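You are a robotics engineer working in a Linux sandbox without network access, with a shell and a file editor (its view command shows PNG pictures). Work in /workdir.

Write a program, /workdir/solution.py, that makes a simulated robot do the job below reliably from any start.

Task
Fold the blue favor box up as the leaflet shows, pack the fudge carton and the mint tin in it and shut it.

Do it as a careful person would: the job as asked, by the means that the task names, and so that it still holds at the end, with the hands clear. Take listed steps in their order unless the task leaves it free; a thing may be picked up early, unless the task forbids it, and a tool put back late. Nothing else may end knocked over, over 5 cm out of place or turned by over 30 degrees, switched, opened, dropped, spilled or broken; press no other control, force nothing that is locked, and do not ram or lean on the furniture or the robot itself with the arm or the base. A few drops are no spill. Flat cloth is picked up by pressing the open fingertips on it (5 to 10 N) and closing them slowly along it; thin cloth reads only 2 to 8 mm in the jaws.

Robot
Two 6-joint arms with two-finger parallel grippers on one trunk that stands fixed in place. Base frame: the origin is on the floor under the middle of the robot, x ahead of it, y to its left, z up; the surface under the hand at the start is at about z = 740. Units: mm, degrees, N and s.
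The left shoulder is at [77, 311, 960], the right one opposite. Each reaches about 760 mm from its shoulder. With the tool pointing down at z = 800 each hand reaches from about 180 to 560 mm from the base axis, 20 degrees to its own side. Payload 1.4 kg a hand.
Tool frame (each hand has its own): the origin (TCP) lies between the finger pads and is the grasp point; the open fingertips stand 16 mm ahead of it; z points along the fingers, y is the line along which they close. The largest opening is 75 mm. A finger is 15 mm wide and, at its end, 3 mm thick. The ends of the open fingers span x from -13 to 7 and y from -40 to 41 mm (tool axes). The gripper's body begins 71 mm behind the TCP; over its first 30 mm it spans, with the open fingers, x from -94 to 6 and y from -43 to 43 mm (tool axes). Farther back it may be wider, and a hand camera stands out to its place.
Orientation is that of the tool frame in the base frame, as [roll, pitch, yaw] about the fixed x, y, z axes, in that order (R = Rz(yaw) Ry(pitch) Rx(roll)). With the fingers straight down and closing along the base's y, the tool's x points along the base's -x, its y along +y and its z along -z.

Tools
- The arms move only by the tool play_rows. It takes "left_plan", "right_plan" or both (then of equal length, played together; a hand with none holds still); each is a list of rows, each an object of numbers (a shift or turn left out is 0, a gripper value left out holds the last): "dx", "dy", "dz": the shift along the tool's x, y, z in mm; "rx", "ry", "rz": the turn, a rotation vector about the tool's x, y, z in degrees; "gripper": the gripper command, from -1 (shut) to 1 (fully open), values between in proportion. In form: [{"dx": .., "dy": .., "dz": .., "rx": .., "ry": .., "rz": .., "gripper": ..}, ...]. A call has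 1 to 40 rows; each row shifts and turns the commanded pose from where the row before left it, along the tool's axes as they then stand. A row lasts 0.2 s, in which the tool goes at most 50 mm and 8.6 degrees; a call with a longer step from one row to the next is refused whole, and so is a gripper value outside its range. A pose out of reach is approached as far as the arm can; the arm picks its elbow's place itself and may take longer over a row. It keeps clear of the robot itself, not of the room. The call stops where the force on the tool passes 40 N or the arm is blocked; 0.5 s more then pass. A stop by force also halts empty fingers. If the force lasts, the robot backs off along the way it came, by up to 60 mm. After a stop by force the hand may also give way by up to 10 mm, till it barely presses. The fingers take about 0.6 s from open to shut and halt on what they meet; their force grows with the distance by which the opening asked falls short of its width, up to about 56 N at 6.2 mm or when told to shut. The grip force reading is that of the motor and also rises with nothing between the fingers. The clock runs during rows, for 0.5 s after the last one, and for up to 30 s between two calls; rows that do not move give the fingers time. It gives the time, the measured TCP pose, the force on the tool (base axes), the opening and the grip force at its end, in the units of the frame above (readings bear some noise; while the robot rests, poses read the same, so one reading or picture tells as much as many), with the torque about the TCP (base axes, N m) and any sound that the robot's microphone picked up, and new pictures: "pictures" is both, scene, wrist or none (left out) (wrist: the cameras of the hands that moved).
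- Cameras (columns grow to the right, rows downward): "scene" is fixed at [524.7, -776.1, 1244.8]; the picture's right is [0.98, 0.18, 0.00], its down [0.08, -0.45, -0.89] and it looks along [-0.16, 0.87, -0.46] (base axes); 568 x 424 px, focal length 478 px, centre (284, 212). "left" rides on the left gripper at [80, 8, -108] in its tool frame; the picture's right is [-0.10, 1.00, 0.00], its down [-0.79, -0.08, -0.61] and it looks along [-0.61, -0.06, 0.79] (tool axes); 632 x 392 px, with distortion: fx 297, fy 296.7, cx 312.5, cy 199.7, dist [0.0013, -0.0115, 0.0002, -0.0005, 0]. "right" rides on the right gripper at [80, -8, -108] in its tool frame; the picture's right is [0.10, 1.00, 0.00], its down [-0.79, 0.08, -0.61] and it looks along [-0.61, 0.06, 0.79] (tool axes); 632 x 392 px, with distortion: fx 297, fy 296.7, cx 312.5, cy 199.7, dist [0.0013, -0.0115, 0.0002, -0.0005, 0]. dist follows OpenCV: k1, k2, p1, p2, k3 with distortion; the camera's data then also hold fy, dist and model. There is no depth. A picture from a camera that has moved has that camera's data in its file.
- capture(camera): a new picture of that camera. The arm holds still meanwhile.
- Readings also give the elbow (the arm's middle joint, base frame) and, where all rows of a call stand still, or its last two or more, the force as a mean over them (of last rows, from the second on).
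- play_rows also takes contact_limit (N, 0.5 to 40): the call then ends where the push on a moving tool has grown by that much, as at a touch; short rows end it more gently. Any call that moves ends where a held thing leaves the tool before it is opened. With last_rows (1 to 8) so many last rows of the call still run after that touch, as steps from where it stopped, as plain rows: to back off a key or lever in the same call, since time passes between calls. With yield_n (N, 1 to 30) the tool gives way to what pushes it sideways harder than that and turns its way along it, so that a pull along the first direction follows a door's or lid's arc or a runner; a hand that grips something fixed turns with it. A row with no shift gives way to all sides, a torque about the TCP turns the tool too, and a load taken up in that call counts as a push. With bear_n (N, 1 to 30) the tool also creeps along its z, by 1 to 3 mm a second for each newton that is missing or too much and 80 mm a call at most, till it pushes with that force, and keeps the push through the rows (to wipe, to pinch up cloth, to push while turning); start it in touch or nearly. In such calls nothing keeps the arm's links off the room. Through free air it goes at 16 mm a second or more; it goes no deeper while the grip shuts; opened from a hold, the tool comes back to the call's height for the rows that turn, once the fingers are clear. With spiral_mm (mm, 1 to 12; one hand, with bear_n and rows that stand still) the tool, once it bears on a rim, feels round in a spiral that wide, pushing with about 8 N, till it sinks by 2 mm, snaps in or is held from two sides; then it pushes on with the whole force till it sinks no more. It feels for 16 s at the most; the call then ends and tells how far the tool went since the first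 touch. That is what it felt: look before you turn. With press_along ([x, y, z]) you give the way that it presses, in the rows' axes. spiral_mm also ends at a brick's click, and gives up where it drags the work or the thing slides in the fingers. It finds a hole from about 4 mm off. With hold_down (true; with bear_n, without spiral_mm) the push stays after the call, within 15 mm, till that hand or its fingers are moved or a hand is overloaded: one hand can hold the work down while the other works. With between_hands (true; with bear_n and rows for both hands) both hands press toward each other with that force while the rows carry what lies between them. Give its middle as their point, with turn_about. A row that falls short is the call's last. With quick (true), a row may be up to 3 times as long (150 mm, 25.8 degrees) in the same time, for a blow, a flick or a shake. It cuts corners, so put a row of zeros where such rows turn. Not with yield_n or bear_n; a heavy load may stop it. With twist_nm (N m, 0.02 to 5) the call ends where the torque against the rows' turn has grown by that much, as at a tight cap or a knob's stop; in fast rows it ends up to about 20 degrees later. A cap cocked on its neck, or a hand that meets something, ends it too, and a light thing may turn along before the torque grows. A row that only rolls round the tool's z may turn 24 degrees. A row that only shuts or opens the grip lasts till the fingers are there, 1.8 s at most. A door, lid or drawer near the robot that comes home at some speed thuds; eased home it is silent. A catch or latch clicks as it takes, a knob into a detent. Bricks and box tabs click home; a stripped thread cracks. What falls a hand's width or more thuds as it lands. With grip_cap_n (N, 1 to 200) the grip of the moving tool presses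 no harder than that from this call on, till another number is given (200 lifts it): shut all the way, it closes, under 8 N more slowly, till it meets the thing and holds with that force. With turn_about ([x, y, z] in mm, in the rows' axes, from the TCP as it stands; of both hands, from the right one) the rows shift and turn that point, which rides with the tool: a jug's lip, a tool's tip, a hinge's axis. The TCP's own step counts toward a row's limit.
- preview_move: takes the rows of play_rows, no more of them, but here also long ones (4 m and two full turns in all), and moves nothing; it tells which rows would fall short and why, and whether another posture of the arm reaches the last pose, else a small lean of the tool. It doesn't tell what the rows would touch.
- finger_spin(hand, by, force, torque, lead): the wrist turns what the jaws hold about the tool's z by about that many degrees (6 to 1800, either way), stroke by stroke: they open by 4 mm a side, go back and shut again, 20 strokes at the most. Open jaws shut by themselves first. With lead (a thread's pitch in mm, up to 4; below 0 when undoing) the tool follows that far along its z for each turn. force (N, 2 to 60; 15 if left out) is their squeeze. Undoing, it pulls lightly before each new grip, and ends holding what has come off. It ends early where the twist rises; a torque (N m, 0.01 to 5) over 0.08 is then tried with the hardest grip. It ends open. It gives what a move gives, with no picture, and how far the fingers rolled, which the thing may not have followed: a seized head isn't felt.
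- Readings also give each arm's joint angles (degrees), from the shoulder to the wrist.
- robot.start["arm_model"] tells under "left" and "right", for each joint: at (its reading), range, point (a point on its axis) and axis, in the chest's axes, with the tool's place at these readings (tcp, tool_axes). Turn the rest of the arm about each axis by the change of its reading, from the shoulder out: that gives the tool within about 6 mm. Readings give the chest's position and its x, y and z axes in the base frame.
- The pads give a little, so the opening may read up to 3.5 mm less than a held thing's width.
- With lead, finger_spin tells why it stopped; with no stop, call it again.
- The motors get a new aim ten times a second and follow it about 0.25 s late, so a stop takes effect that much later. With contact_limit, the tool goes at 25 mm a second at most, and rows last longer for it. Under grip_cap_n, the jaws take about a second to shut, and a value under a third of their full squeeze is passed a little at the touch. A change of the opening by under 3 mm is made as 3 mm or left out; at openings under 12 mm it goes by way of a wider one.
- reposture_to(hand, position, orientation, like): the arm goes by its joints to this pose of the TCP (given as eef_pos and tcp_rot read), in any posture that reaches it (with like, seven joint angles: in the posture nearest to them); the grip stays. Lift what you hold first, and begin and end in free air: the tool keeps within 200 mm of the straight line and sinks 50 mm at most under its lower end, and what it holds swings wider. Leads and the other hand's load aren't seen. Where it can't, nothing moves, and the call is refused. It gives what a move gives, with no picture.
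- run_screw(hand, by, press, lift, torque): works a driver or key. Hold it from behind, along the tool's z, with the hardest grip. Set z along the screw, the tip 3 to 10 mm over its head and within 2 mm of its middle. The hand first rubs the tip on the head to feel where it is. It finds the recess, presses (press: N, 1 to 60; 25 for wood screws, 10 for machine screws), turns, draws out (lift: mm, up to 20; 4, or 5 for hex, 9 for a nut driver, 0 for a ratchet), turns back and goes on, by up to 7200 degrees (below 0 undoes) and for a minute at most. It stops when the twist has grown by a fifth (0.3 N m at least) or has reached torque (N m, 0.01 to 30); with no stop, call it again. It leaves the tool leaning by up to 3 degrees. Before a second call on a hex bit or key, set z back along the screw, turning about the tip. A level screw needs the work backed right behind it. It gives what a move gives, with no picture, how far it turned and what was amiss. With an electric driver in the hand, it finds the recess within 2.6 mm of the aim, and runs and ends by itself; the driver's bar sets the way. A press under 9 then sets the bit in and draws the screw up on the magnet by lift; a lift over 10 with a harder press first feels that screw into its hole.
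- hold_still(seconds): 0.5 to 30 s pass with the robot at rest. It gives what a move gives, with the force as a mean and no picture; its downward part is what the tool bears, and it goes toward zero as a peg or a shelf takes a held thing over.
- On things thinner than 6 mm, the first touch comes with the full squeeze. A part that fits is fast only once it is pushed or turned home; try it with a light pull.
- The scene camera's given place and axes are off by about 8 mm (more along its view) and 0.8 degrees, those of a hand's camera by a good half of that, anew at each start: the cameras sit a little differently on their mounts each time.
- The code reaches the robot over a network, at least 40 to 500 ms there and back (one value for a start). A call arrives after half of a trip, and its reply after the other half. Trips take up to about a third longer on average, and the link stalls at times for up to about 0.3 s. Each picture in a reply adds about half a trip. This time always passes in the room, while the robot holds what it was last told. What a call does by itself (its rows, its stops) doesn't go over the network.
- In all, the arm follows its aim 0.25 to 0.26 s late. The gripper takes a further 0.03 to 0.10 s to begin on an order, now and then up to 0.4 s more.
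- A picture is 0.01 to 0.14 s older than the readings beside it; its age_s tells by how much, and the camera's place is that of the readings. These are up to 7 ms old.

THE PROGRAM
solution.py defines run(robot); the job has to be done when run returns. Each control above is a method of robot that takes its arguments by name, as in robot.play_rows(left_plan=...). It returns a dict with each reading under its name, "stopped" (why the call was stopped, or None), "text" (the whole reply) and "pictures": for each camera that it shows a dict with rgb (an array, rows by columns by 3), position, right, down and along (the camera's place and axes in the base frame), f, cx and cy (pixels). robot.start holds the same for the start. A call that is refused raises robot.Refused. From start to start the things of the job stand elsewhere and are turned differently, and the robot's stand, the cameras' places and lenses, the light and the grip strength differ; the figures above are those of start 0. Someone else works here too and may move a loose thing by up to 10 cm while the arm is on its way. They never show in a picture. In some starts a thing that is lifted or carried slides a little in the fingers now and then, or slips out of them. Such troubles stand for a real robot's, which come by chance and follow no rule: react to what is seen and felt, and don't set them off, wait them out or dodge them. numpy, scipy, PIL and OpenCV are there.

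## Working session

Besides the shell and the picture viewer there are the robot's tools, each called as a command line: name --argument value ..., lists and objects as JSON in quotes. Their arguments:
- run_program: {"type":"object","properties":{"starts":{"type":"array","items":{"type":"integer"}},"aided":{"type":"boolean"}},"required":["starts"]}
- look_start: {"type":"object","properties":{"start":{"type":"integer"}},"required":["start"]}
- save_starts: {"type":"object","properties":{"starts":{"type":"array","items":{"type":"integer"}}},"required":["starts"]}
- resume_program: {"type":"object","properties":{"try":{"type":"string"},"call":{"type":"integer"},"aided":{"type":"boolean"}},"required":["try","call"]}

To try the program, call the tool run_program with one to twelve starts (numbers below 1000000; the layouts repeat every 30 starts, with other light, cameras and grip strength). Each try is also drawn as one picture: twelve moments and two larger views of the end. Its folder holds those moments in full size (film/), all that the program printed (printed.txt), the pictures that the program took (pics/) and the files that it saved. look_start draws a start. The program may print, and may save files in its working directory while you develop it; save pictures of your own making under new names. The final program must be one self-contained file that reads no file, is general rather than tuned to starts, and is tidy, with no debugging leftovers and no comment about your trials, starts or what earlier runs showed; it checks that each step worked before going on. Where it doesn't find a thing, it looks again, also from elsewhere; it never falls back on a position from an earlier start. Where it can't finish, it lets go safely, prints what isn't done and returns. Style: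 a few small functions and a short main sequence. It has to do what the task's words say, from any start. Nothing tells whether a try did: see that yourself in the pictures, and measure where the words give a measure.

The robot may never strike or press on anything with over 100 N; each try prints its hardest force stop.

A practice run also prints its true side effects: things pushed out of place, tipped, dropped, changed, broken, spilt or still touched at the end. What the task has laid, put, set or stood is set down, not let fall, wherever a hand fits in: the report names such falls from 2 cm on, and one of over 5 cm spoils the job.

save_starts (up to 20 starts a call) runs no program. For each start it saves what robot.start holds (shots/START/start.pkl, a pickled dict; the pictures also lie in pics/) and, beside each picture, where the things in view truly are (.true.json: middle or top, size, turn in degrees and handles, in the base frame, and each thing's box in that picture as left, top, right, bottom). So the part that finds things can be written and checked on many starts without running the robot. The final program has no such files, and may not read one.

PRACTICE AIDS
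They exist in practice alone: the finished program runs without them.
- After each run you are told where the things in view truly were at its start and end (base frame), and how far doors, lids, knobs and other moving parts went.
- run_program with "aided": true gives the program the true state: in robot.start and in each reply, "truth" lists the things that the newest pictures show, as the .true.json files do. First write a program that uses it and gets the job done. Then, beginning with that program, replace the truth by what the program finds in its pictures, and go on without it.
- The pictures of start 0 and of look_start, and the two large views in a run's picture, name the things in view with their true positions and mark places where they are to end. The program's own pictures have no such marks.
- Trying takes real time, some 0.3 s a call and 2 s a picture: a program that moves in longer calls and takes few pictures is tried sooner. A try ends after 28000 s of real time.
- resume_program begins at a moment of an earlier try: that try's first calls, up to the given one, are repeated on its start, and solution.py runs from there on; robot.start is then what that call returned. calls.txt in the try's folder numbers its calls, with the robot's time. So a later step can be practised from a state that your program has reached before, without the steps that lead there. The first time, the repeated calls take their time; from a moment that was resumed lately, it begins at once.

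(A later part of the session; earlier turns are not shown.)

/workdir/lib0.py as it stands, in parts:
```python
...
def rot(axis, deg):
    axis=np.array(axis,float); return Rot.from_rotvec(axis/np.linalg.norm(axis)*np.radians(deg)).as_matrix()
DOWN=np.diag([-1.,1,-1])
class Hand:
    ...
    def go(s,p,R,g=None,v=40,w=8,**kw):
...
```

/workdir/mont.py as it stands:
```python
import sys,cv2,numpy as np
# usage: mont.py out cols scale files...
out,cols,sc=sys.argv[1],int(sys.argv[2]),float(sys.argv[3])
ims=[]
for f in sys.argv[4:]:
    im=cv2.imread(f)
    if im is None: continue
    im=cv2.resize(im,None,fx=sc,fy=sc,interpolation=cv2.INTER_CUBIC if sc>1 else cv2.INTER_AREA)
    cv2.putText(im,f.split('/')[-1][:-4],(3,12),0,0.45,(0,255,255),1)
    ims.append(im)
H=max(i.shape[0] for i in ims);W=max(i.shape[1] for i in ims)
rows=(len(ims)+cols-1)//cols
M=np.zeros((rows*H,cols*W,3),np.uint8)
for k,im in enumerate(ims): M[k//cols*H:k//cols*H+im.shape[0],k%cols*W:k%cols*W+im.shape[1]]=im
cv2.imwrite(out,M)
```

View /workdir/v/a.png

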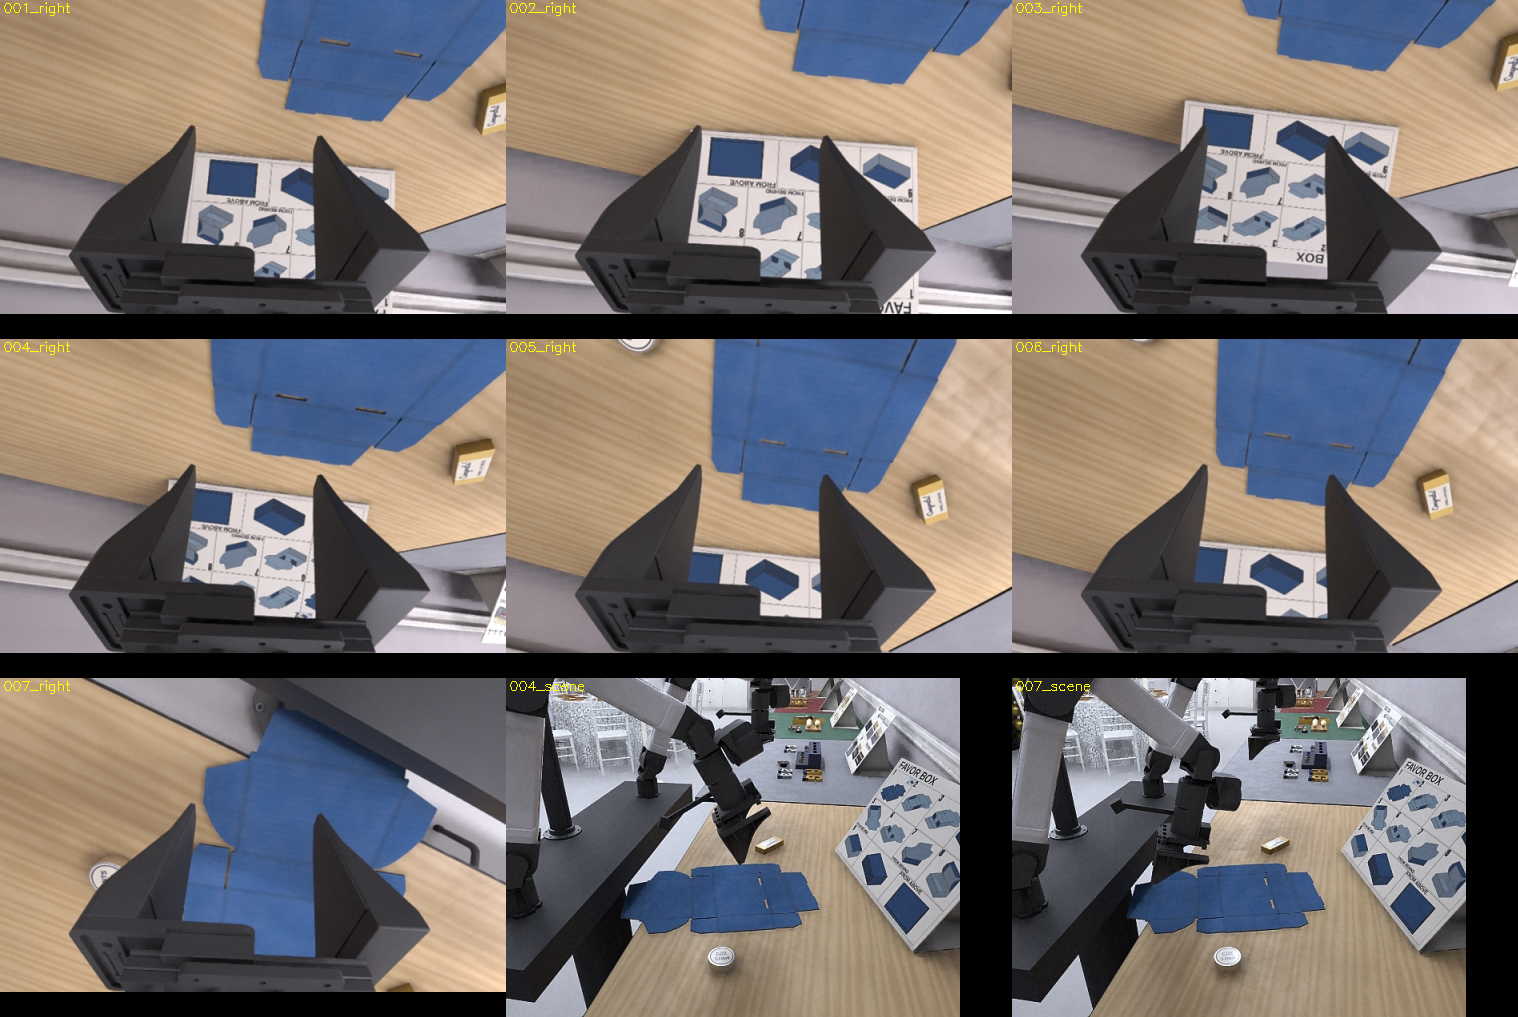

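```bash
cd /workdir; cat > kin.py <<'EOF'
import numpy as np
from scipy.spatial.transform import Rotation as Rot
def axrot(a,th):
    x,y,z=a; c,s=np.cos(th),np.sin(th); C=1-c
    return np.array([[c+x*x*C,x*y*C-z*s,x*z*C+y*s],[y*x*C+z*s,c+y*y*C,y*z*C-x*s],[z*x*C-y*s,z*y*C+x*s,c+z*z*C]])
class Kin:
    def __init__(s,start,side):
        m=start['arm_model'][side]; k=[0,1,3,4,5,6]
        s.at=np.array(m['at'])[k]; s.rng=np.array(m['range'])[k]
        s.pt=np.array(m['point'])[k]+start['chest position']; s.ax=np.array(m['axis'])[k]
        s.ax/=np.linalg.norm(s.ax,axis=1)[:,None]
        s.tcp=np.array(m['tcp'])+start['chest position']
        s.R=Rot.from_matrix(np.array(m['tool_axes']).T).as_matrix()
    def fk(s,q,full=False):
        R=np.eye(3); t=np.zeros(3); P=[];A=[]
        for i in range(6):
            P.append(R@s.pt[i]+t); A.append(R@s.ax[i])
            Q=axrot(s.ax[i],np.radians(q[i]-s.at[i]))
            t=t+R@(s.pt[i]-Q@s.pt[i]); R=R@Q
        p=R@s.tcp+t
        if full: return p,R@s.R,np.array(P),np.array(A)
        return p,R@s.R
    def ik(s,p,R,q0=None,it=40):
        q=np.array(s.at if q0 is None else q0,float)
        for _ in range(it):
            pp,RR,P,A=s.fk(q,True)
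            e=np.r_[(p-pp)/200,Rot.from_matrix(R@RR.T).as_rotvec()]
            if np.linalg.norm(e)<1e-4: break
            J=np.vstack([np.cross(A,pp-P).T/200,A.T])
            d=J.T@np.linalg.solve(J@J.T+1e-3*np.eye(6),e)
            d*=min(1,0.5/max(1e-9,np.abs(d).max()))
            q=np.clip(q+np.degrees(d),s.rng[:,0],s.rng[:,1])
        return q,np.linalg.norm(e)*200
EOF
cat > t.py <<'EOF'
import pickle
from kin import *
from lib0 import *
d=pickle.load(open('shots/0/start.pkl','rb'))
for side in ('left','right'):
    K=Kin(d,side)
    p,R,P,A=K.fk([0,0,90,0,90,0],True); print(p,R,P,A,sep='\n')
    p,R,P,A=K.fk([0,0,90,88,90,0],True); print(p,R,P,A,sep='\n')
print(K.fk([20.3, 29.3, 74.1, 58.3, 91.5, 5.9])[0],[468.4, -148.6, 950.0])
# reach map for tilt
for z in (745,800):
  for tilt in (-20,0,15,30,45,60,75):
    ok=[]
    for r in range(100,800,10):
        q,e=K.ik(np.array([60+r,-300,z]),rot([0,1,0],-tilt)@DOWN,[0,30,90,50,90,0])
        if e<1: ok.append(r)
    print(z,tilt,(min(ok),max(ok)) if ok else None)
EOF
python3 t.py
```

```text
[ 565.2  299.9 1239.9]
[[-0.  0.  1.]
 [ 0.  1. -0.]
 [-1.  0. -0.]]
[[  59.9  300.   919. ]
 [  79.9  300.   959.9]
 [  80.   300.  1223.9]
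 [ 324.9  300.  1283.9]
 [ 399.   299.9 1323.4]
 [ 434.3  299.9 1283.9]]
[[ 0.  0. -1.]
 [ 0.  1.  0.]
 [ 0.  1. -0.]
 [ 0.  1. -0.]
 [ 0.  0.  1.]
 [-1.  0.  0.]]
[ 289.3  300.  1042.3]
[[-1.  0.  0.]
 [ 0.  1.  0.]
 [-0.  0. -1.]]
[[  59.9  300.   919. ]
 [  79.9  300.   959.9]
 [  80.   300.  1223.9]
 [ 324.9  300.  1283.9]
 [ 367.   299.9 1211.4]
 [ 328.7  299.9 1174.7]]
[[ 0.  0. -1.]
 [ 0.  1.  0.]
 [ 0.  1. -0.]
 [ 0.  1. -0.]
 [ 1.  0.  0.]
 [-0.  0.  1.]]
[ 565.2 -300.  1239.9]
[[-0.  0.  1.]
 [ 0.  1. -0.]
 [-1.  0. -0.]]
[[  59.9 -300.   919. ]
 [  79.9 -300.   959.9]
 [  80.  -300.  1223.9]
 [ 324.9 -300.  1283.9]
 [ 399.  -300.  1323.4]
 [ 434.2 -300.  1283.9]]
[[ 0.  0.  1.]
 [ 0.  1.  0.]
 [ 0.  1.  0.]
 [ 0.  1.  0.]
 [ 0. -0. -1.]
 [ 1. -0. -0.]]
[ 289.3 -300.  1042.2]
[[-1.  0.  0.]
 [ 0.  1.  0.]
 [-0.  0. -1.]]
[[  59.9 -300.   919. ]
 [  79.9 -300.   959.9]
 [  80.  -300.  1223.9]
 [ 324.9 -300.  1283.9]
 [ 366.9 -300.  1211.3]
 [ 328.7 -300.  1174.7]]
[[ 0.  0.  1.]
 [ 0.  1.  0.]
 [ 0.  1.  0.]
 [ 0.  1.  0.]
 [-1.  0. -0.]
 [ 0.  0. -1.]]
[ 468.2 -148.8  949.7] [468.4, -148.6, 950.0]
745 -20 (100, 400)
745 0 (100, 490)
745 15 (120, 550)
745 30 (190, 610)
745 45 (250, 670)
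745 60 (330, 720)
745 75 (470, 740)
800 -20 (100, 390)
800 0 (100, 480)
800 15 (100, 550)
800 30 (150, 610)
800 45 (240, 670)
800 60 (300, 720)
800 75 (420, 750)
```

```bash
cd /workdir; cat > body.py <<'EOF'
def run(robot):
    R=Hand(robot,'right'); L=Hand(robot,'left')
    for p,yaw,t in (([560,-120,960],20,45),([600,-60,960],20,50),([620,0,960],20,55),([620,-40,910],20,60),([620,-100,910],10,60),([600,0,870],20,55),([600,-80,870],10,55)):
        R.go(p,rot([0,0,1],yaw)@rot([0,1,0],-t)@DOWN,pictures='wrist')
EOF
cat lib0.py body.py > solution.py
```

```text
(no output)
```

run_program --starts '[0]'

```text
start 0: the program ran to its end; ended at 9 s after 7 calls; force stops 0; side effects: none; picture: runs/004_start0/film.png
truly, at the start (base frame, mm): blue favor box middle [403.0, -22.0, 741.0], turned 106.0 degrees; fudge carton middle [449.0, 230.0, 749.0], turned -125.0 degrees; blue favor box inside top [401.0, -22.0, 743.0], turned 106.0 degrees; mint tin middle [407.0, -253.0, 749.0], turned -165.0 degrees; blue favor box left lid wing middle [264.0, -165.0, 741.0], turned to 0.0 degrees (shut 90.0, open 0.0); blue favor box left back ear middle [349.0, -153.0, 741.0], turned to 0.0 degrees (shut 90.0, open 0.0); blue favor box lid middle [240.0, -67.0, 741.0], turned to -0.0 degrees (shut 90.0, open 0.0); blue favor box back wall middle [319.0, -45.0, 741.0], turned to -0.0 degrees (shut 90.0, open 0.0); blue favor box left side middle [433.0, -130.0, 741.0], turned to -0.0 degrees (shut 90.0, open 0.0); blue favor box lid flap middle [165.0, -88.0, 741.0], turned to -0.0 degrees (shut 90.0, open 0.0); blue favor box right lid wing middle [210.0, 29.0, 741.0], turned to 0.0 degrees (shut 90.0, open 0.0); blue favor box left front ear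 middle [517.0, -106.0, 741.0], turned to -0.0 degrees (shut 90.0, open 0.0); blue favor box right back ear middle [289.0, 63.0, 741.0], turned to 0.0 degrees (shut 90.0, open 0.0); blue favor box front wall middle [487.0, 1.0, 741.0], turned to -0.0 degrees (shut 90.0, open 0.0); blue favor box right side middle [373.0, 86.0, 741.0], turned to -0.0 degrees (shut 90.0, open 0.0); blue favor box wall top middle [515.0, 9.0, 741.0], turned to -0.0 degrees (shut 90.0, open 0.0)
truly, at the end (base frame, mm): blue favor box middle [403.0, -22.0, 741.0], turned 106.0 degrees; fudge carton middle [449.0, 230.0, 749.0], turned -125.0 degrees; blue favor box inside top [401.0, -22.0, 743.0], turned 106.0 degrees; mint tin middle [407.0, -253.0, 749.0], turned -165.0 degrees; blue favor box left front ear middle [517.0, -106.0, 741.0], turned to -0.0 degrees (shut 90.0, open 0.0); blue favor box inner wall middle [542.0, 17.0, 741.0], turned to -0.0 degrees (shut 90.0, open 0.0); blue favor box wall top middle [515.0, 9.0, 741.0], turned to -0.0 degrees (shut 90.0, open 0.0); blue favor box front wall middle [487.0, 1.0, 741.0], turned to -0.0 degrees (shut 90.0, open 0.0); blue favor box left side middle [433.0, -130.0, 741.0], turned to -0.0 degrees (shut 90.0, open 0.0); leaflet middle [789.0, 63.0, 873.0], turned -73.0 degrees; blue favor box right front ear middle [457.0, 109.0, 741.0], turned to -0.0 degrees (shut 90.0, open 0.0); blue favor box left back ear middle [349.0, -153.0, 741.0], turned to 0.0 degrees (shut 90.0, open 0.0); blue favor box back wall middle [319.0, -45.0, 741.0], turned to -0.0 degrees (shut 90.0, open 0.0); blue favor box right side middle [373.0, 86.0, 741.0], turned to -0.0 degrees (shut 90.0, open 0.0); blue favor box left lid wing middle [264.0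, -165.0, 741.0], turned to 0.0 degrees (shut 90.0, open 0.0); blue favor box right back ear middle [289.0, 63.0, 741.0], turned to 0.0 degrees (shut 90.0, open 0.0)
truly, parts that move: blue favor box left lid wing turns from 90 (shut) to 0 (open) degrees: 0 at the start, 0 to 0 on the way, 0 at the end; blue favor box left back ear turns from 90 (shut) to 0 (open) degrees: 0 at the start, 0 to 0 on the way, 0 at the end; blue favor box lid turns from 90 (shut) to 0 (open) degrees: -0 at the start, -0 to -0 on the way, -0 at the end; blue favor box back wall turns from 90 (shut) to 0 (open) degrees: -0 at the start, -0 to -0 on the way, -0 at the end; blue favor box left side turns from 90 (shut) to 0 (open) degrees: -0 at the start, -0 to -0 on the way, -0 at the end; blue favor box lid flap turns from 90 (shut) to 0 (open) degrees: -0 at the start, -0 to -0 on the way, -0 at the end; blue favor box right lid wing turns from 90 (shut) to 0 (open) degrees: 0 at the start, 0 to 0 on the way, 0 at the end; blue favor box left front ear turns from 90 (shut) to 0 (open) degrees: -0 at the start, -0 to -0 on the way, -0 at the end
right cmd [ 560. -120.  960.] err [-15.6  -5.2  -4.3] rot [-1.2  3.1 -1.7] F [-7.1, -2.0, -2.0] w 75.0 q [20.2, 26.5, 0.0, 84.4, 27.4, 91.4, 1.4] None
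right cmd [600. -60. 960.] err [-13.3   0.4  -0.3] rot [-0.2  1.6  1.9] F [-7.6, -2.6, -1.4] w 75.0 q [24.9, 36.5, 0.0, 71.8, 23.3, 92.1, 2.3] None
right cmd [620.   0. 960.] err [-10.9  -1.   -1.9] rot [-0.7  1.5  1.7] F [-8.5, -3.8, -0.7] w 75.0 q [30.0, 45.4, 0.0, 60.2, 21.3, 96.8, 4.9] None
right cmd [620. -40. 910.] err [-12.9 -10.1 -47.4] rot [-3.6  6.9 -1.5] F [8.5, 3.8, -3.6] w 75.0 q [26.1, 45.5, 0.0, 81.8, 0.8, 96.6, 3.7] None
right cmd [ 620. -100.  910.] err [ -2.6   2.  -21.7] rot [-1.1  3.   1.4] F [8.7, 3.1, -0.2] w 75.0 q [22.1, 39.8, 0.0, 88.7, -4.8, 99.2, 5.5] None
right cmd [600.   0. 870.] err [-2.5  0.3 10.4] rot [ 0.2 -1.4  0.1] F [-8.8, -4.6, 0.1] w 75.0 q [31.3, 45.4, 0.0, 80.4, -1.7, 99.5, 6.0] None
right cmd [600. -80. 870.] err [ -6.6  -0.1 -23.2] rot [-1.6  3.4  1.5] F [7.1, 3.9, -2.2] w 75.0 q [25.0, 42.7, 0.0, 89.9, -3.1, 101.2, 7.8] None
```

```bash
cd /workdir; cat > t.py <<'EOF'
import pickle,re
from kin import *
from lib0 import *
d=pickle.load(open('shots/0/start.pkl','rb'))
K=Kin(d,'right')
Q=[eval(re.search(r'q (\[.*?\])',l).group(1)) for l in open('runs/004_start0/printed.txt')]
for (p,yaw,t),q in zip((([560,-120,960],20,45),([600,-60,960],20,50),([620,0,960],20,55),([620,-40,910],20,60),([620,-100,910],10,60),([600,0,870],20,55),([600,-80,870],10,55)),Q):
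    q=np.delete(q,2)
    qc,e=K.ik(np.array(p),rot([0,0,1],yaw)@rot([0,1,0],-t)@DOWN,q)
    print(qc,q-qc,e)
EOF
python3 t.py; python3 mont.py v/a.png 3 0.8 runs/004_start0/pics/00[1-7]_right.png
```

```text
[19.8 27.7 83.6 23.8 89.8 -0.2] [ 0.4 -1.2  0.8  3.6  1.6  1.6] 0.0007652957128688147
[24.8 38.4 69.6 22.1 93.6  3.1] [ 0.1 -1.9  2.2  1.2 -1.5 -0.8] 0.001832713304307736
[29.9 47.  58.  20.4 98.1  5.7] [ 0.1 -1.6  2.2  0.9 -1.3 -0.8] 0.0025475839467441874
[26.1 41.7 82.5 -4.1 95.3  3.1] [-0.   3.8 -0.7  4.9  1.3  0.6] 0.00013209743468890967
[ 22.1  37.3  90.1  -6.8 100.5   6.1] [-0.   2.5 -1.4  2.  -1.3 -0.6] 0.00192698802537861
[31.  47.4 78.3 -0.2 99.   6.4] [ 0.3 -2.   2.1 -1.5  0.5 -0.4] 0.0012102799315374634
[ 25.   40.4  90.7  -5.2 102.2   8.7] [ 0.   2.3 -0.8  2.1 -1.  -0.9] 0.0021166083425332213
```

View /workdir/v/a.png

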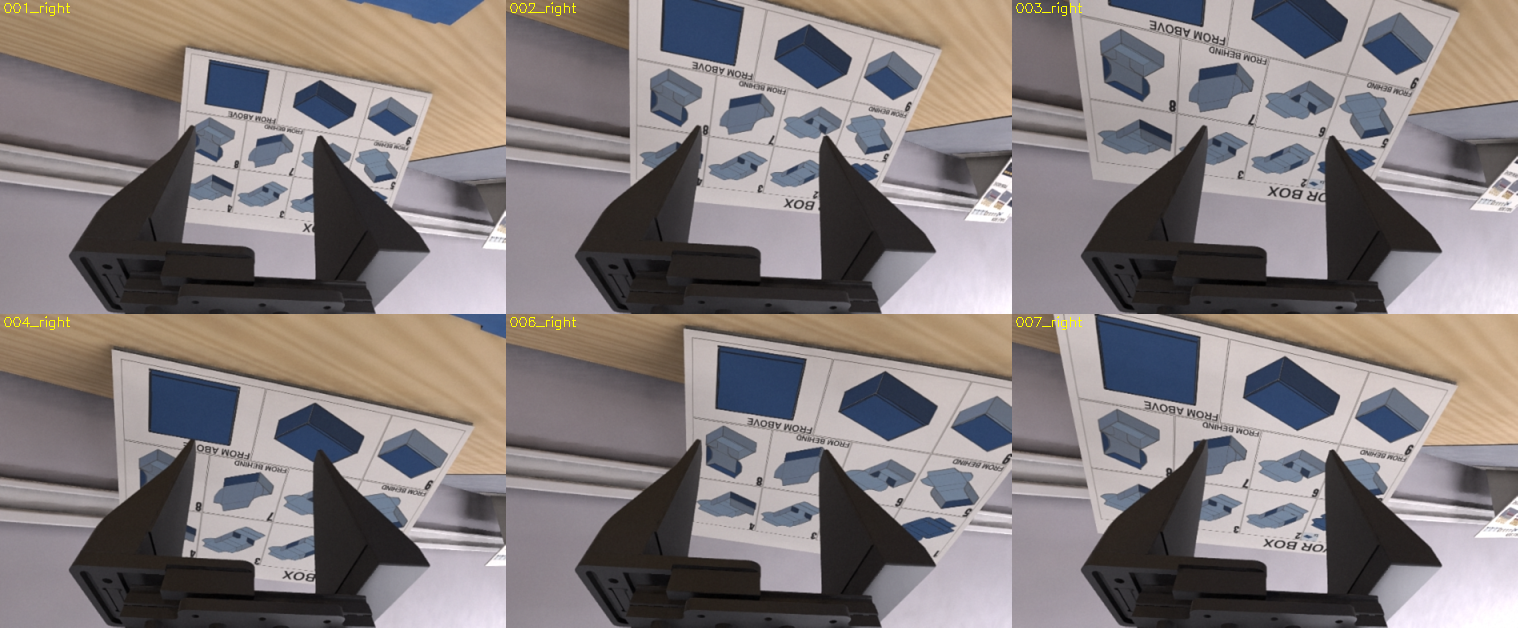

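```bash
cd /workdir; cat > body.py <<'EOF'
def run(robot):
    R=Hand(robot,'right'); L=Hand(robot,'left')
    R.go([560,-120,1000],rot([0,0,1],20)@rot([0,1,0],-45)@DOWN)
    for p,yaw,t in (([690,-70,1030],20,60),([690,-10,1030],20,60),([680,-70,980],20,60),([660,0,980],20,60)):
        R.go(p,rot([0,0,1],yaw)@rot([0,1,0],-t)@DOWN,pictures='wrist')
    R.go([450,-250,1000],rot([0,0,1],0)@rot([0,1,0],-30)@DOWN)
    L.go([560,220,1000],rot([0,0,1],0)@rot([0,1,0],-45)@DOWN)
    for p,yaw,t in (([700,170,1030],5,60),([720,90,1030],5,60),([680,160,980],5,60),([690,80,980],5,60)):
        L.go(p,rot([0,0,1],yaw)@rot([0,1,0],-t)@DOWN,pictures='wrist')
EOF
cat lib0.py body.py > solution.py
```

```text
(no output)
```

run_program --starts '[0]'

```text
start 0: the program ran to its end; ended at 16 s after 11 calls; force stops 0; side effects: none; picture: runs/005_start0/film.png
truly, at the start (base frame, mm): blue favor box middle [403.0, -22.0, 741.0], turned 106.0 degrees; fudge carton middle [449.0, 230.0, 749.0], turned -125.0 degrees; blue favor box inside top [401.0, -22.0, 743.0], turned 106.0 degrees; mint tin middle [407.0, -253.0, 749.0], turned -165.0 degrees; blue favor box left lid wing middle [264.0, -165.0, 741.0], turned to 0.0 degrees (shut 90.0, open 0.0); blue favor box left back ear middle [349.0, -153.0, 741.0], turned to 0.0 degrees (shut 90.0, open 0.0); blue favor box lid middle [240.0, -67.0, 741.0], turned to -0.0 degrees (shut 90.0, open 0.0); blue favor box back wall middle [319.0, -45.0, 741.0], turned to -0.0 degrees (shut 90.0, open 0.0); blue favor box left side middle [433.0, -130.0, 741.0], turned to -0.0 degrees (shut 90.0, open 0.0); blue favor box lid flap middle [165.0, -88.0, 741.0], turned to -0.0 degrees (shut 90.0, open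 0.0); blue favor box right lid wing middle [210.0, 29.0, 741.0], turned to 0.0 degrees (shut 90.0, open 0.0); blue favor box left front ear middle [517.0, -106.0, 741.0], turned to -0.0 degrees (shut 90.0, open 0.0); blue favor box right back ear middle [289.0, 63.0, 741.0], turned to 0.0 degrees (shut 90.0, open 0.0); blue favor box front wall middle [487.0, 1.0, 741.0], turned to -0.0 degrees (shut 90.0, open 0.0); blue favor box right side middle [373.0, 86.0, 741.0], turned to -0.0 degrees (shut 90.0, open 0.0); blue favor box wall top middle [515.0, 9.0, 741.0], turned to -0.0 degrees (shut 90.0, open 0.0)
truly, at the end (base frame, mm): blue favor box middle [403.0, -22.0, 741.0], turned 106.0 degrees; fudge carton middle [449.0, 230.0, 749.0], turned -125.0 degrees; blue favor box inside top [401.0, -22.0, 743.0], turned 106.0 degrees; mint tin middle [407.0, -253.0, 749.0], turned -165.0 degrees; leaflet middle [789.0, 63.0, 873.0], turned -73.0 degrees; blue favor box inner wall middle [542.0, 17.0, 741.0], turned to -0.0 degrees (shut 90.0, open 0.0); blue favor box left side middle [433.0, -130.0, 741.0], turned to -0.0 degrees (shut 90.0, open 0.0); blue favor box left back ear middle [349.0, -153.0, 741.0], turned to 0.0 degrees (shut 90.0, open 0.0); blue favor box wall top middle [515.0, 9.0, 741.0], turned to -0.0 degrees (shut 90.0, open 0.0); blue favor box right front ear middle [457.0, 109.0, 741.0], turned to -0.0 degrees (shut 90.0, open 0.0); blue favor box left front ear middle [517.0, -106.0, 741.0], turned to -0.0 degrees (shut 90.0, open 0.0); blue favor box front wall middle [487.0, 1.0, 741.0], turned to -0.0 degrees (shut 90.0, open 0.0); blue favor box left lid wing middle [264.0, -165.0, 741.0], turned to 0.0 degrees (shut 90.0, open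 0.0); blue favor box back wall middle [319.0, -45.0, 741.0], turned to -0.0 degrees (shut 90.0, open 0.0); blue favor box right side middle [373.0, 86.0, 741.0], turned to -0.0 degrees (shut 90.0, open 0.0); blue favor box lid middle [240.0, -67.0, 741.0], turned to -0.0 degrees (shut 90.0, open 0.0)
truly, parts that move: blue favor box left lid wing turns from 90 (shut) to 0 (open) degrees: 0 at the start, 0 to 0 on the way, 0 at the end; blue favor box left back ear turns from 90 (shut) to 0 (open) degrees: 0 at the start, 0 to 0 on the way, 0 at the end; blue favor box lid turns from 90 (shut) to 0 (open) degrees: -0 at the start, -0 to -0 on the way, -0 at the end; blue favor box back wall turns from 90 (shut) to 0 (open) degrees: -0 at the start, -0 to -0 on the way, -0 at the end; blue favor box left side turns from 90 (shut) to 0 (open) degrees: -0 at the start, -0 to -0 on the way, -0 at the end; blue favor box lid flap turns from 90 (shut) to 0 (open) degrees: -0 at the start, -0 to -0 on the way, -0 at the end; blue favor box right lid wing turns from 90 (shut) to 0 (open) degrees: 0 at the start, 0 to 0 on the way, 0 at the end; blue favor box left front ear turns from 90 (shut) to 0 (open) degrees: -0 at the start, -0 to -0 on the way, -0 at the end
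right cmd [ 560. -120. 1000.] err [-14.7  -5.1  -3.7] rot [-1.1  2.6 -1.7] F [-7.6, -2.3, -3.0] w 75.0 q [20.2, 25.8, 0.0, 76.6, 35.4, 91.4, 1.3] None
right cmd [ 690.  -70. 1030.] err [ 1.2 -0.4 18.1] rot [ 1.  -2.6 -1. ] F [-6.6, -1.7, -1.4] w 75.0 q [20.2, 59.9, 0.0, 19.4, 37.9, 91.1, 0.6] None
right cmd [ 690.  -10. 1030.] err [ -2.3 -58.4  -6.3] rot [-0.3  0.6 -0.9] F [-0.7, -1.0, 0.6] w 75.0 q [20.5, 63.9, 0.0, 14.4, 42.3, 91.2, 0.7] None
right cmd [680. -70. 980.] err [ -8.1 -60.7 -32.4] rot [-1.7  5.4 -2.1] F [10.3, 1.9, 0.6] w 75.0 q [14.9, 47.2, 0.0, 60.2, 18.3, 87.5, -1.6] None
right cmd [660.   0. 980.] err [-12.7 -45.  -25.4] rot [-1.1  3.2  2.8] F [-2.2, -0.7, -2.0] w 75.0 q [23.6, 46.7, 0.0, 61.0, 15.7, 90.6, 0.6] None
right cmd [ 450. -250. 1000.] err [  8.7 -55.5   2.3] rot [-0.7 -1.7 -1.5] F [6.2, 0.2, 1.8] w 75.0 q [-0.4, 8.2, 0.0, 93.6, 46.6, 91.1, 0.6] None
left cmd [ 560.  220. 1000.] err [-14.   -1.7  -6.2] rot [-0.2  2.5 -2.2] F [-6.8, 0.8, -2.3] w 75.0 q [10.9, 20.3, 0.0, 84.9, 32.6, 95.7, 6.6] None
left cmd [ 700.  170. 1030.] err [ 1.8 -0.4 13.7] rot [-0.6 -2.4 -1.6] F [-9.4, 2.8, -3.3] w 75.0 q [14.8, 51.3, 0.0, 36.2, 31.4, 105.7, 9.4] None
left cmd [ 720.   90. 1030.] err [-13.3  56.    7.7] rot [-0.4 -1.8 -1.7] F [-4.0, 1.3, -1.1] w 75.0 q [17.1, 61.1, 0.0, 18.2, 40.4, 107.6, 10.4] None
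left cmd [680. 160. 980.] err [-19.3  65.3 -15.8] rot [0.7 2.9 1.9] F [8.6, -1.6, 0.7] w 75.0 q [10.6, 38.2, 0.0, 73.5, 12.5, 105.2, 8.9] None
left cmd [690.  80. 980.] err [-13.4  55.2  14.1] rot [-0.7 -2.2 -2.2] F [-9.7, 3.4, -2.4] w 75.0 q [19.1, 43.6, 0.0, 61.1, 14.9, 108.9, 11.4] None
```

```bash
cd /workdir; D=$(ls -d runs/* | tail -1); python3 -c "
import glob,cv2,numpy as np
fs=sorted(glob.glob('$D/pics/0*[1-9]_*.png')+glob.glob('$D/pics/010_*.png'))
ims=[cv2.resize(cv2.imread(f)[:230][::-1,::-1],None,fx=1.4,fy=1.4,interpolation=cv2.INTER_CUBIC) for f in fs]
print(fs)
cv2.imwrite('v/a.png',np.vstack([np.hstack(ims[i:i+2]) for i in range(0,len(ims)-1,2)]))"
```

```text
['runs/005_start0/pics/002_right.png', 'runs/005_start0/pics/003_right.png', 'runs/005_start0/pics/004_right.png', 'runs/005_start0/pics/006_right.png', 'runs/005_start0/pics/010_left.png', 'runs/005_start0/pics/011_left.png', 'runs/005_start0/pics/012_left.png', 'runs/005_start0/pics/013_left.png']
```

View /workdir/v/a.png

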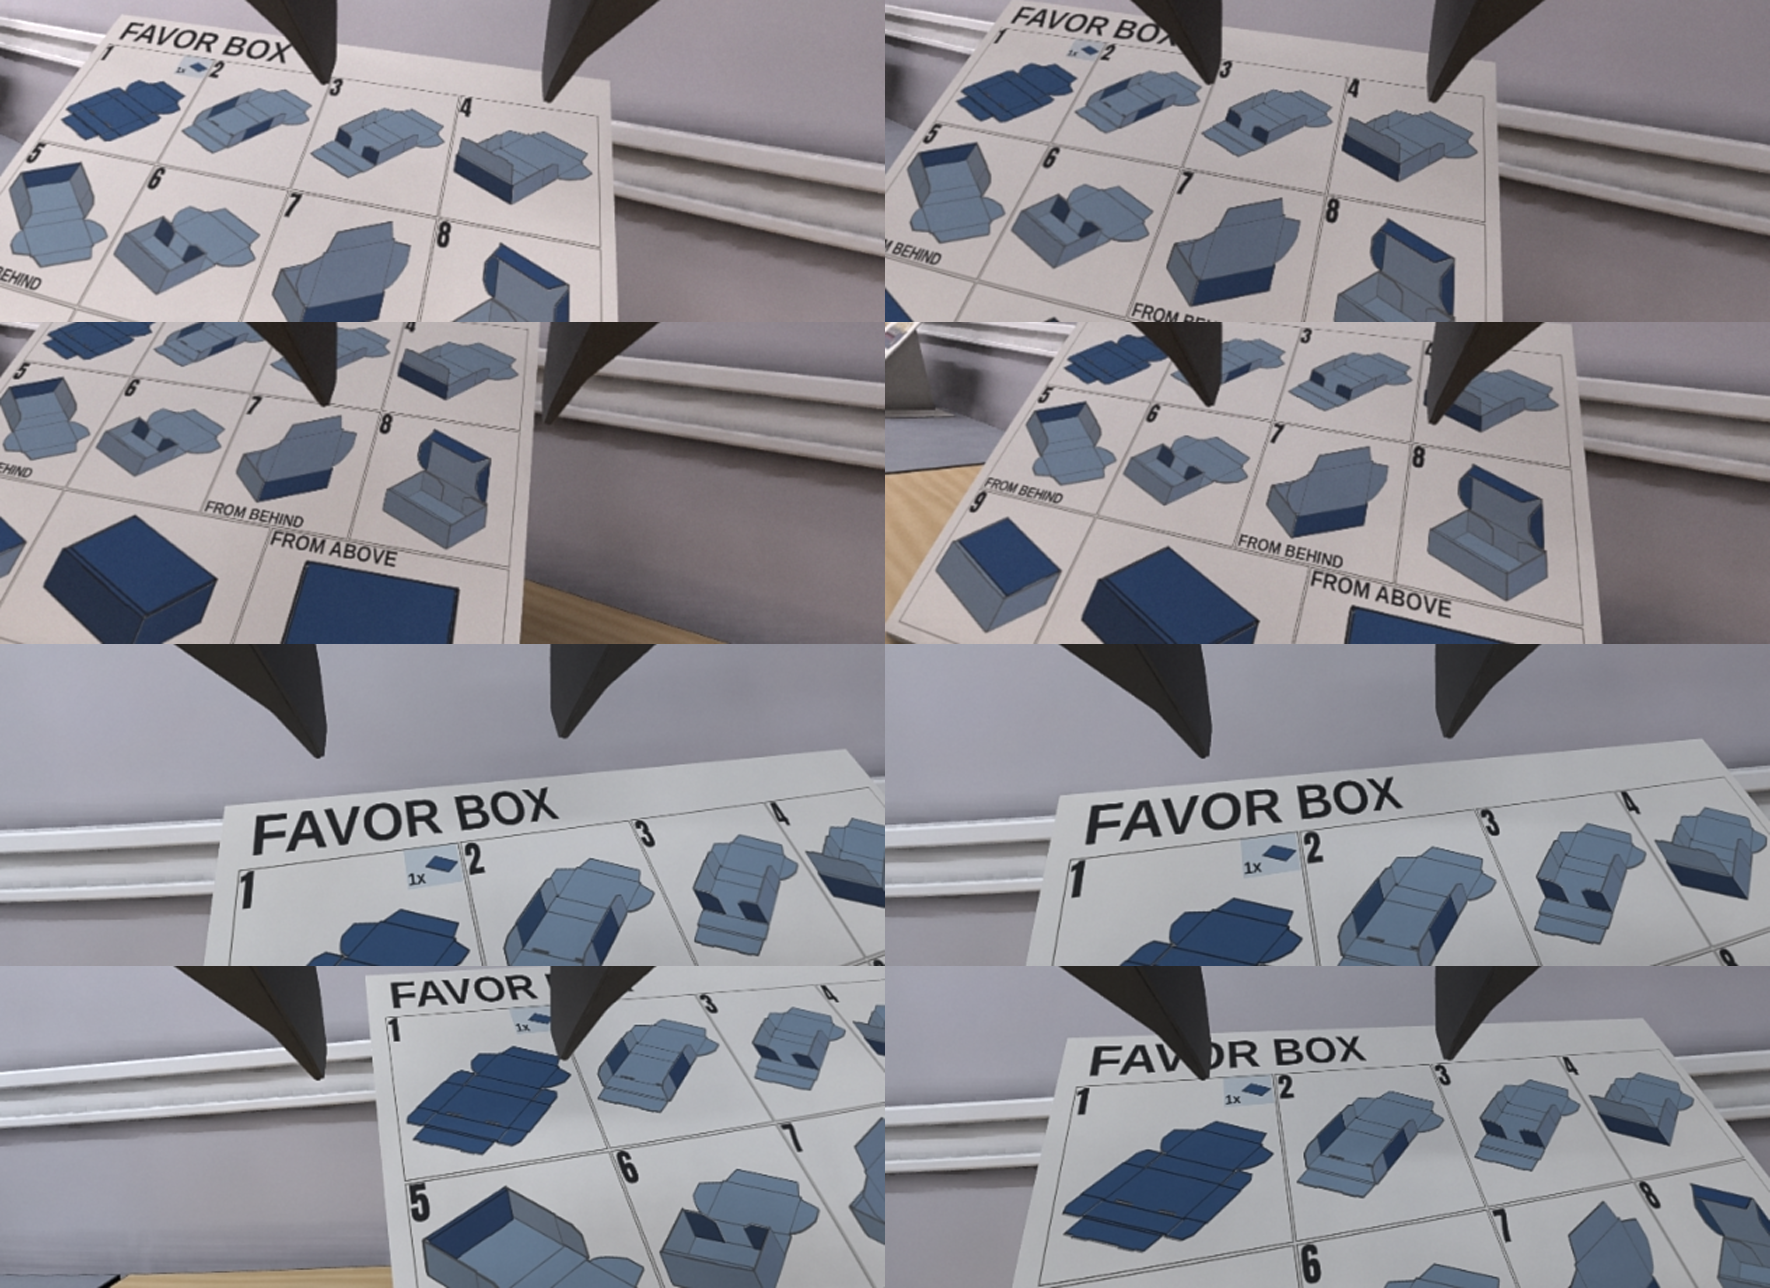

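```bash
cd /workdir; cat > t.py <<'EOF'
import json,glob,numpy as np,collections
np.set_printoptions(precision=2,suppress=True)
acc=collections.defaultdict(list)
for s in range(30):
    T={}
    for f in glob.glob(f'/workdir/shots/{s}/pics/*.true.json'):
        for t in json.load(open(f))['things']: T[t['name'].replace('blue favor box ','')]=t
    b=T['blue favor box']; c=np.array(b['centre'][:2]); a=np.radians(b['yaw']-90)
    if 'lid flap' in T:
        d=c-T['lid flap']['centre'][:2]; a=np.arctan2(d[1],d[0])
    else: continue
    M=np.array([[np.cos(a),np.sin(a)],[-np.sin(a),np.cos(a)]])
    for n,t in T.items():
        if 'pivot' in t:
            acc[n].append(np.r_[M@(t['pivot'][:2]-c),M@(t['centre'][:2]-c),M@t['axis'][:2],t['shut_open']])
        if n=='inside': acc[n].append(M@(t['top'][:2]-c))
for n,v in sorted(acc.items()): print(n,len(v),np.mean(v,0))
EOF
python3 t.py
cat > t2.py <<'EOF'
import pickle,json,glob,cv2,numpy as np
# rectified view of the blank in the box frame
def project(c,P):
    d=P-c['position']; z=d@c['along']; x=d@c['right']/z; y=d@c['down']/z
    return np.stack([c['f']*x+c['cx'],c.get('fy',c['f'])*y+c['cy']],-1)
ims=[]
for s,cam in ((0,'scene'),(8,'scene'),(10,'scene'),(16,'scene')):
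    d=pickle.load(open(f'shots/{s}/start.pkl','rb')); c=d['pictures'][cam]
    b=[t for t in json.load(open(f'shots/{s}/pics/000_scene.true.json'))['things'] if t['name']=='blue favor box'][0]
    a=np.radians(b['yaw']-90); U,V=np.meshgrid(np.arange(-300,210,.6),np.arange(170,-170,-.6))
    P=np.stack([b['centre'][0]+U*np.cos(a)-V*np.sin(a),b['centre'][1]+U*np.sin(a)+V*np.cos(a),U*0+743],-1)
    m=project(c,P).astype(np.float32)
    ims.append(cv2.remap(c['rgb'][...,::-1],m[...,0],m[...,1],cv2.INTER_CUBIC))
cv2.imwrite('v/a.png',np.vstack([np.hstack(ims[:2]),np.hstack(ims[2:])]))
EOF
python3 t2.py
```

```text
back wall 13 [-61.42  -0.04 -87.22  -0.02  -0.     1.    90.     0.  ]
front wall 13 [61.57  0.02 87.42 -0.1   0.   -1.   90.    0.  ]
inner wall 10 [119.58  -0.06 144.63  -0.07   0.    -1.    90.     0.  ]
inside 16 [-1.48  0.12]
left back ear 13 [ -58.02 -112.79  -86.65 -112.05   -0.      1.     90.      0.  ]
left front ear 8 [  58.02 -112.78   87.37 -111.93    0.     -1.     90.      0.  ]
left lid wing 12 [-169.19  -81.84 -172.01 -100.51   -1.     -0.     90.      0.  ]
left side 12 [   0.17  -86.5     0.16 -112.1    -1.     -0.     90.      0.  ]
lid 13 [-112.47   -0.04 -169.11   -0.14   -0.      1.     90.      0.  ]
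lid flap 16 [-225.64    0.   -246.66    0.     -0.      1.     90.      0.  ]
right back ear 11 [-57.99 112.58 -86.6  112.01  -0.     1.    90.     0.  ]
right front ear 12 [ 58.26 112.89  87.55 111.99   0.    -1.    90.     0.  ]
right lid wing 9 [-169.22   82.   -171.96  100.51    1.      0.     90.      0.  ]
right side 13 [  0.22  86.46  -0.02 112.07   1.     0.    90.     0.  ]
wall top 14 [112.75  -0.02 116.26  -0.12   0.    -1.    90.     0.  ]
```

View /workdir/v/a.png

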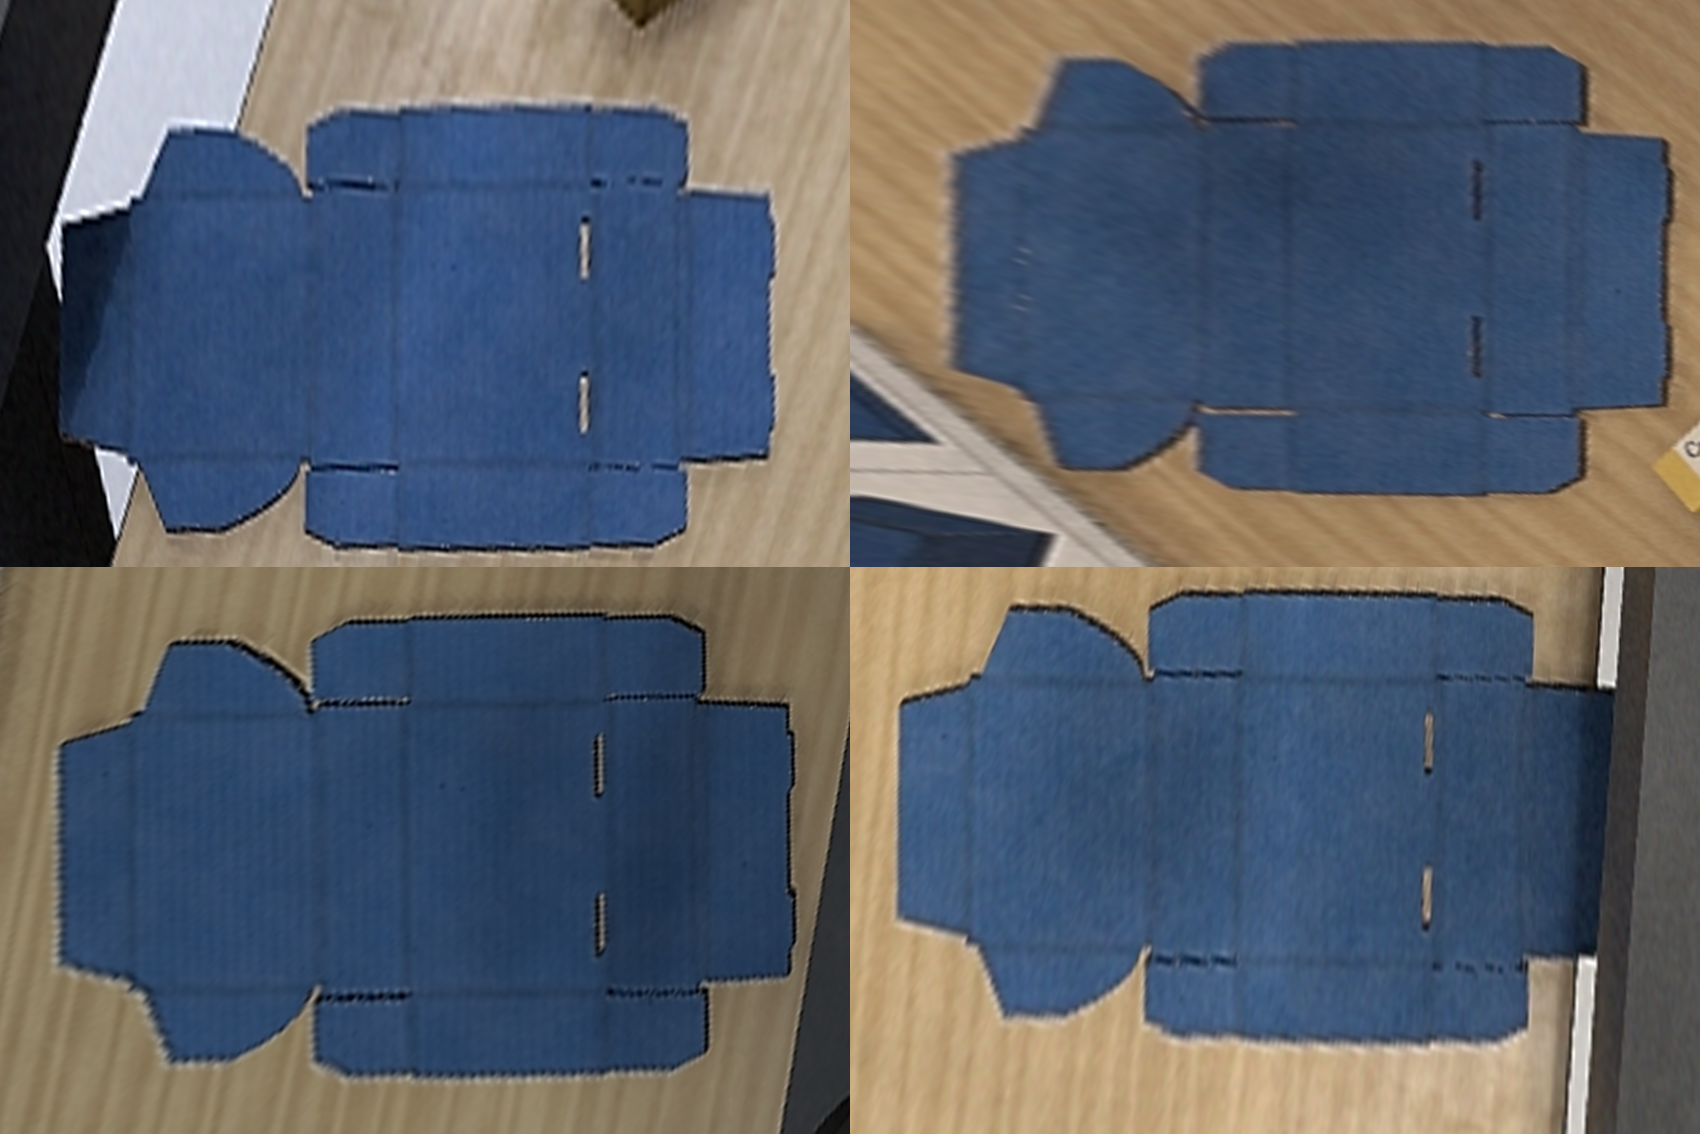

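```bash
cd /workdir
cat > body.py <<'EOF'
def run(robot):
    H={s:Hand(robot,s) for s in('left','right')}; K={s:Kin(robot.start,s) for s in H}
    log=[]
    def play(T,pics=None,v=40):
        rows={s:H[s].rows(*T[s],v=v) for s in T}
        n=max(map(len,rows.values()))
        r=robot.play_rows(**{s+'_plan':rows[s]+[{'dx':0}]*(n-len(rows[s])) for s in T},**({'pictures':pics} if pics else {}))
        log.append(dict(cmd={s:(H[s].p.copy(),H[s].R.copy()) for s in H},r={k:v for k,v in r.items() if k!='text'}))
    def hold(t):
        r=robot.hold_still(seconds=t); log.append(dict(cmd={s:(H[s].p.copy(),H[s].R.copy()) for s in H},r=r,hold=True))
    q0={'left':K['left'].ik(np.array([450,300,850]),DOWN)[0],'right':K['right'].ik(np.array([400,-250,870]),rot([0,1,0],-25)@DOWN)[0]}
    play({s:K[s].fk(q0[s]) for s in H}); hold(1)
    for j in range(6):
        for k,a in enumerate([1,2,3,4,5,6,5,4,3,2,1,0,-1,-2,-3,-2,-1,0]):
            play({s:K[s].fk(q0[s]+np.eye(6)[j]*a) for s in H})
            if k in(5,14): hold(1)
    play({'left':(np.array([350,400,950.]),DOWN)})
    rng=np.random.default_rng(0); n=0
    while n<24:
        yaw=rng.uniform(-50,110); R=rot([0,0,1],35)@rot([0,1,0],-rng.uniform(-5,40))@rot([1,0,0],rng.uniform(-30,30))@rot([0,0,1],yaw-35)@DOWN
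        p=np.array([rng.uniform(280,520),rng.uniform(-150,50),rng.uniform(800,900)])
        q,e=K['right'].ik(p,R)
        if e>0.1 or min((q-K['right'].rng[:,0]).min(),(K['right'].rng[:,1]-q).min())<10 or q[2]<25: continue
        n+=1
        play({'right':(p,R)},pics='wrist' ); hold(0.5)
    pickle.dump((robot.start,log),open('log.pkl','wb'))
EOF
cat lib0.py kin.py body.py > solution.py
```

```text
(no output)
```

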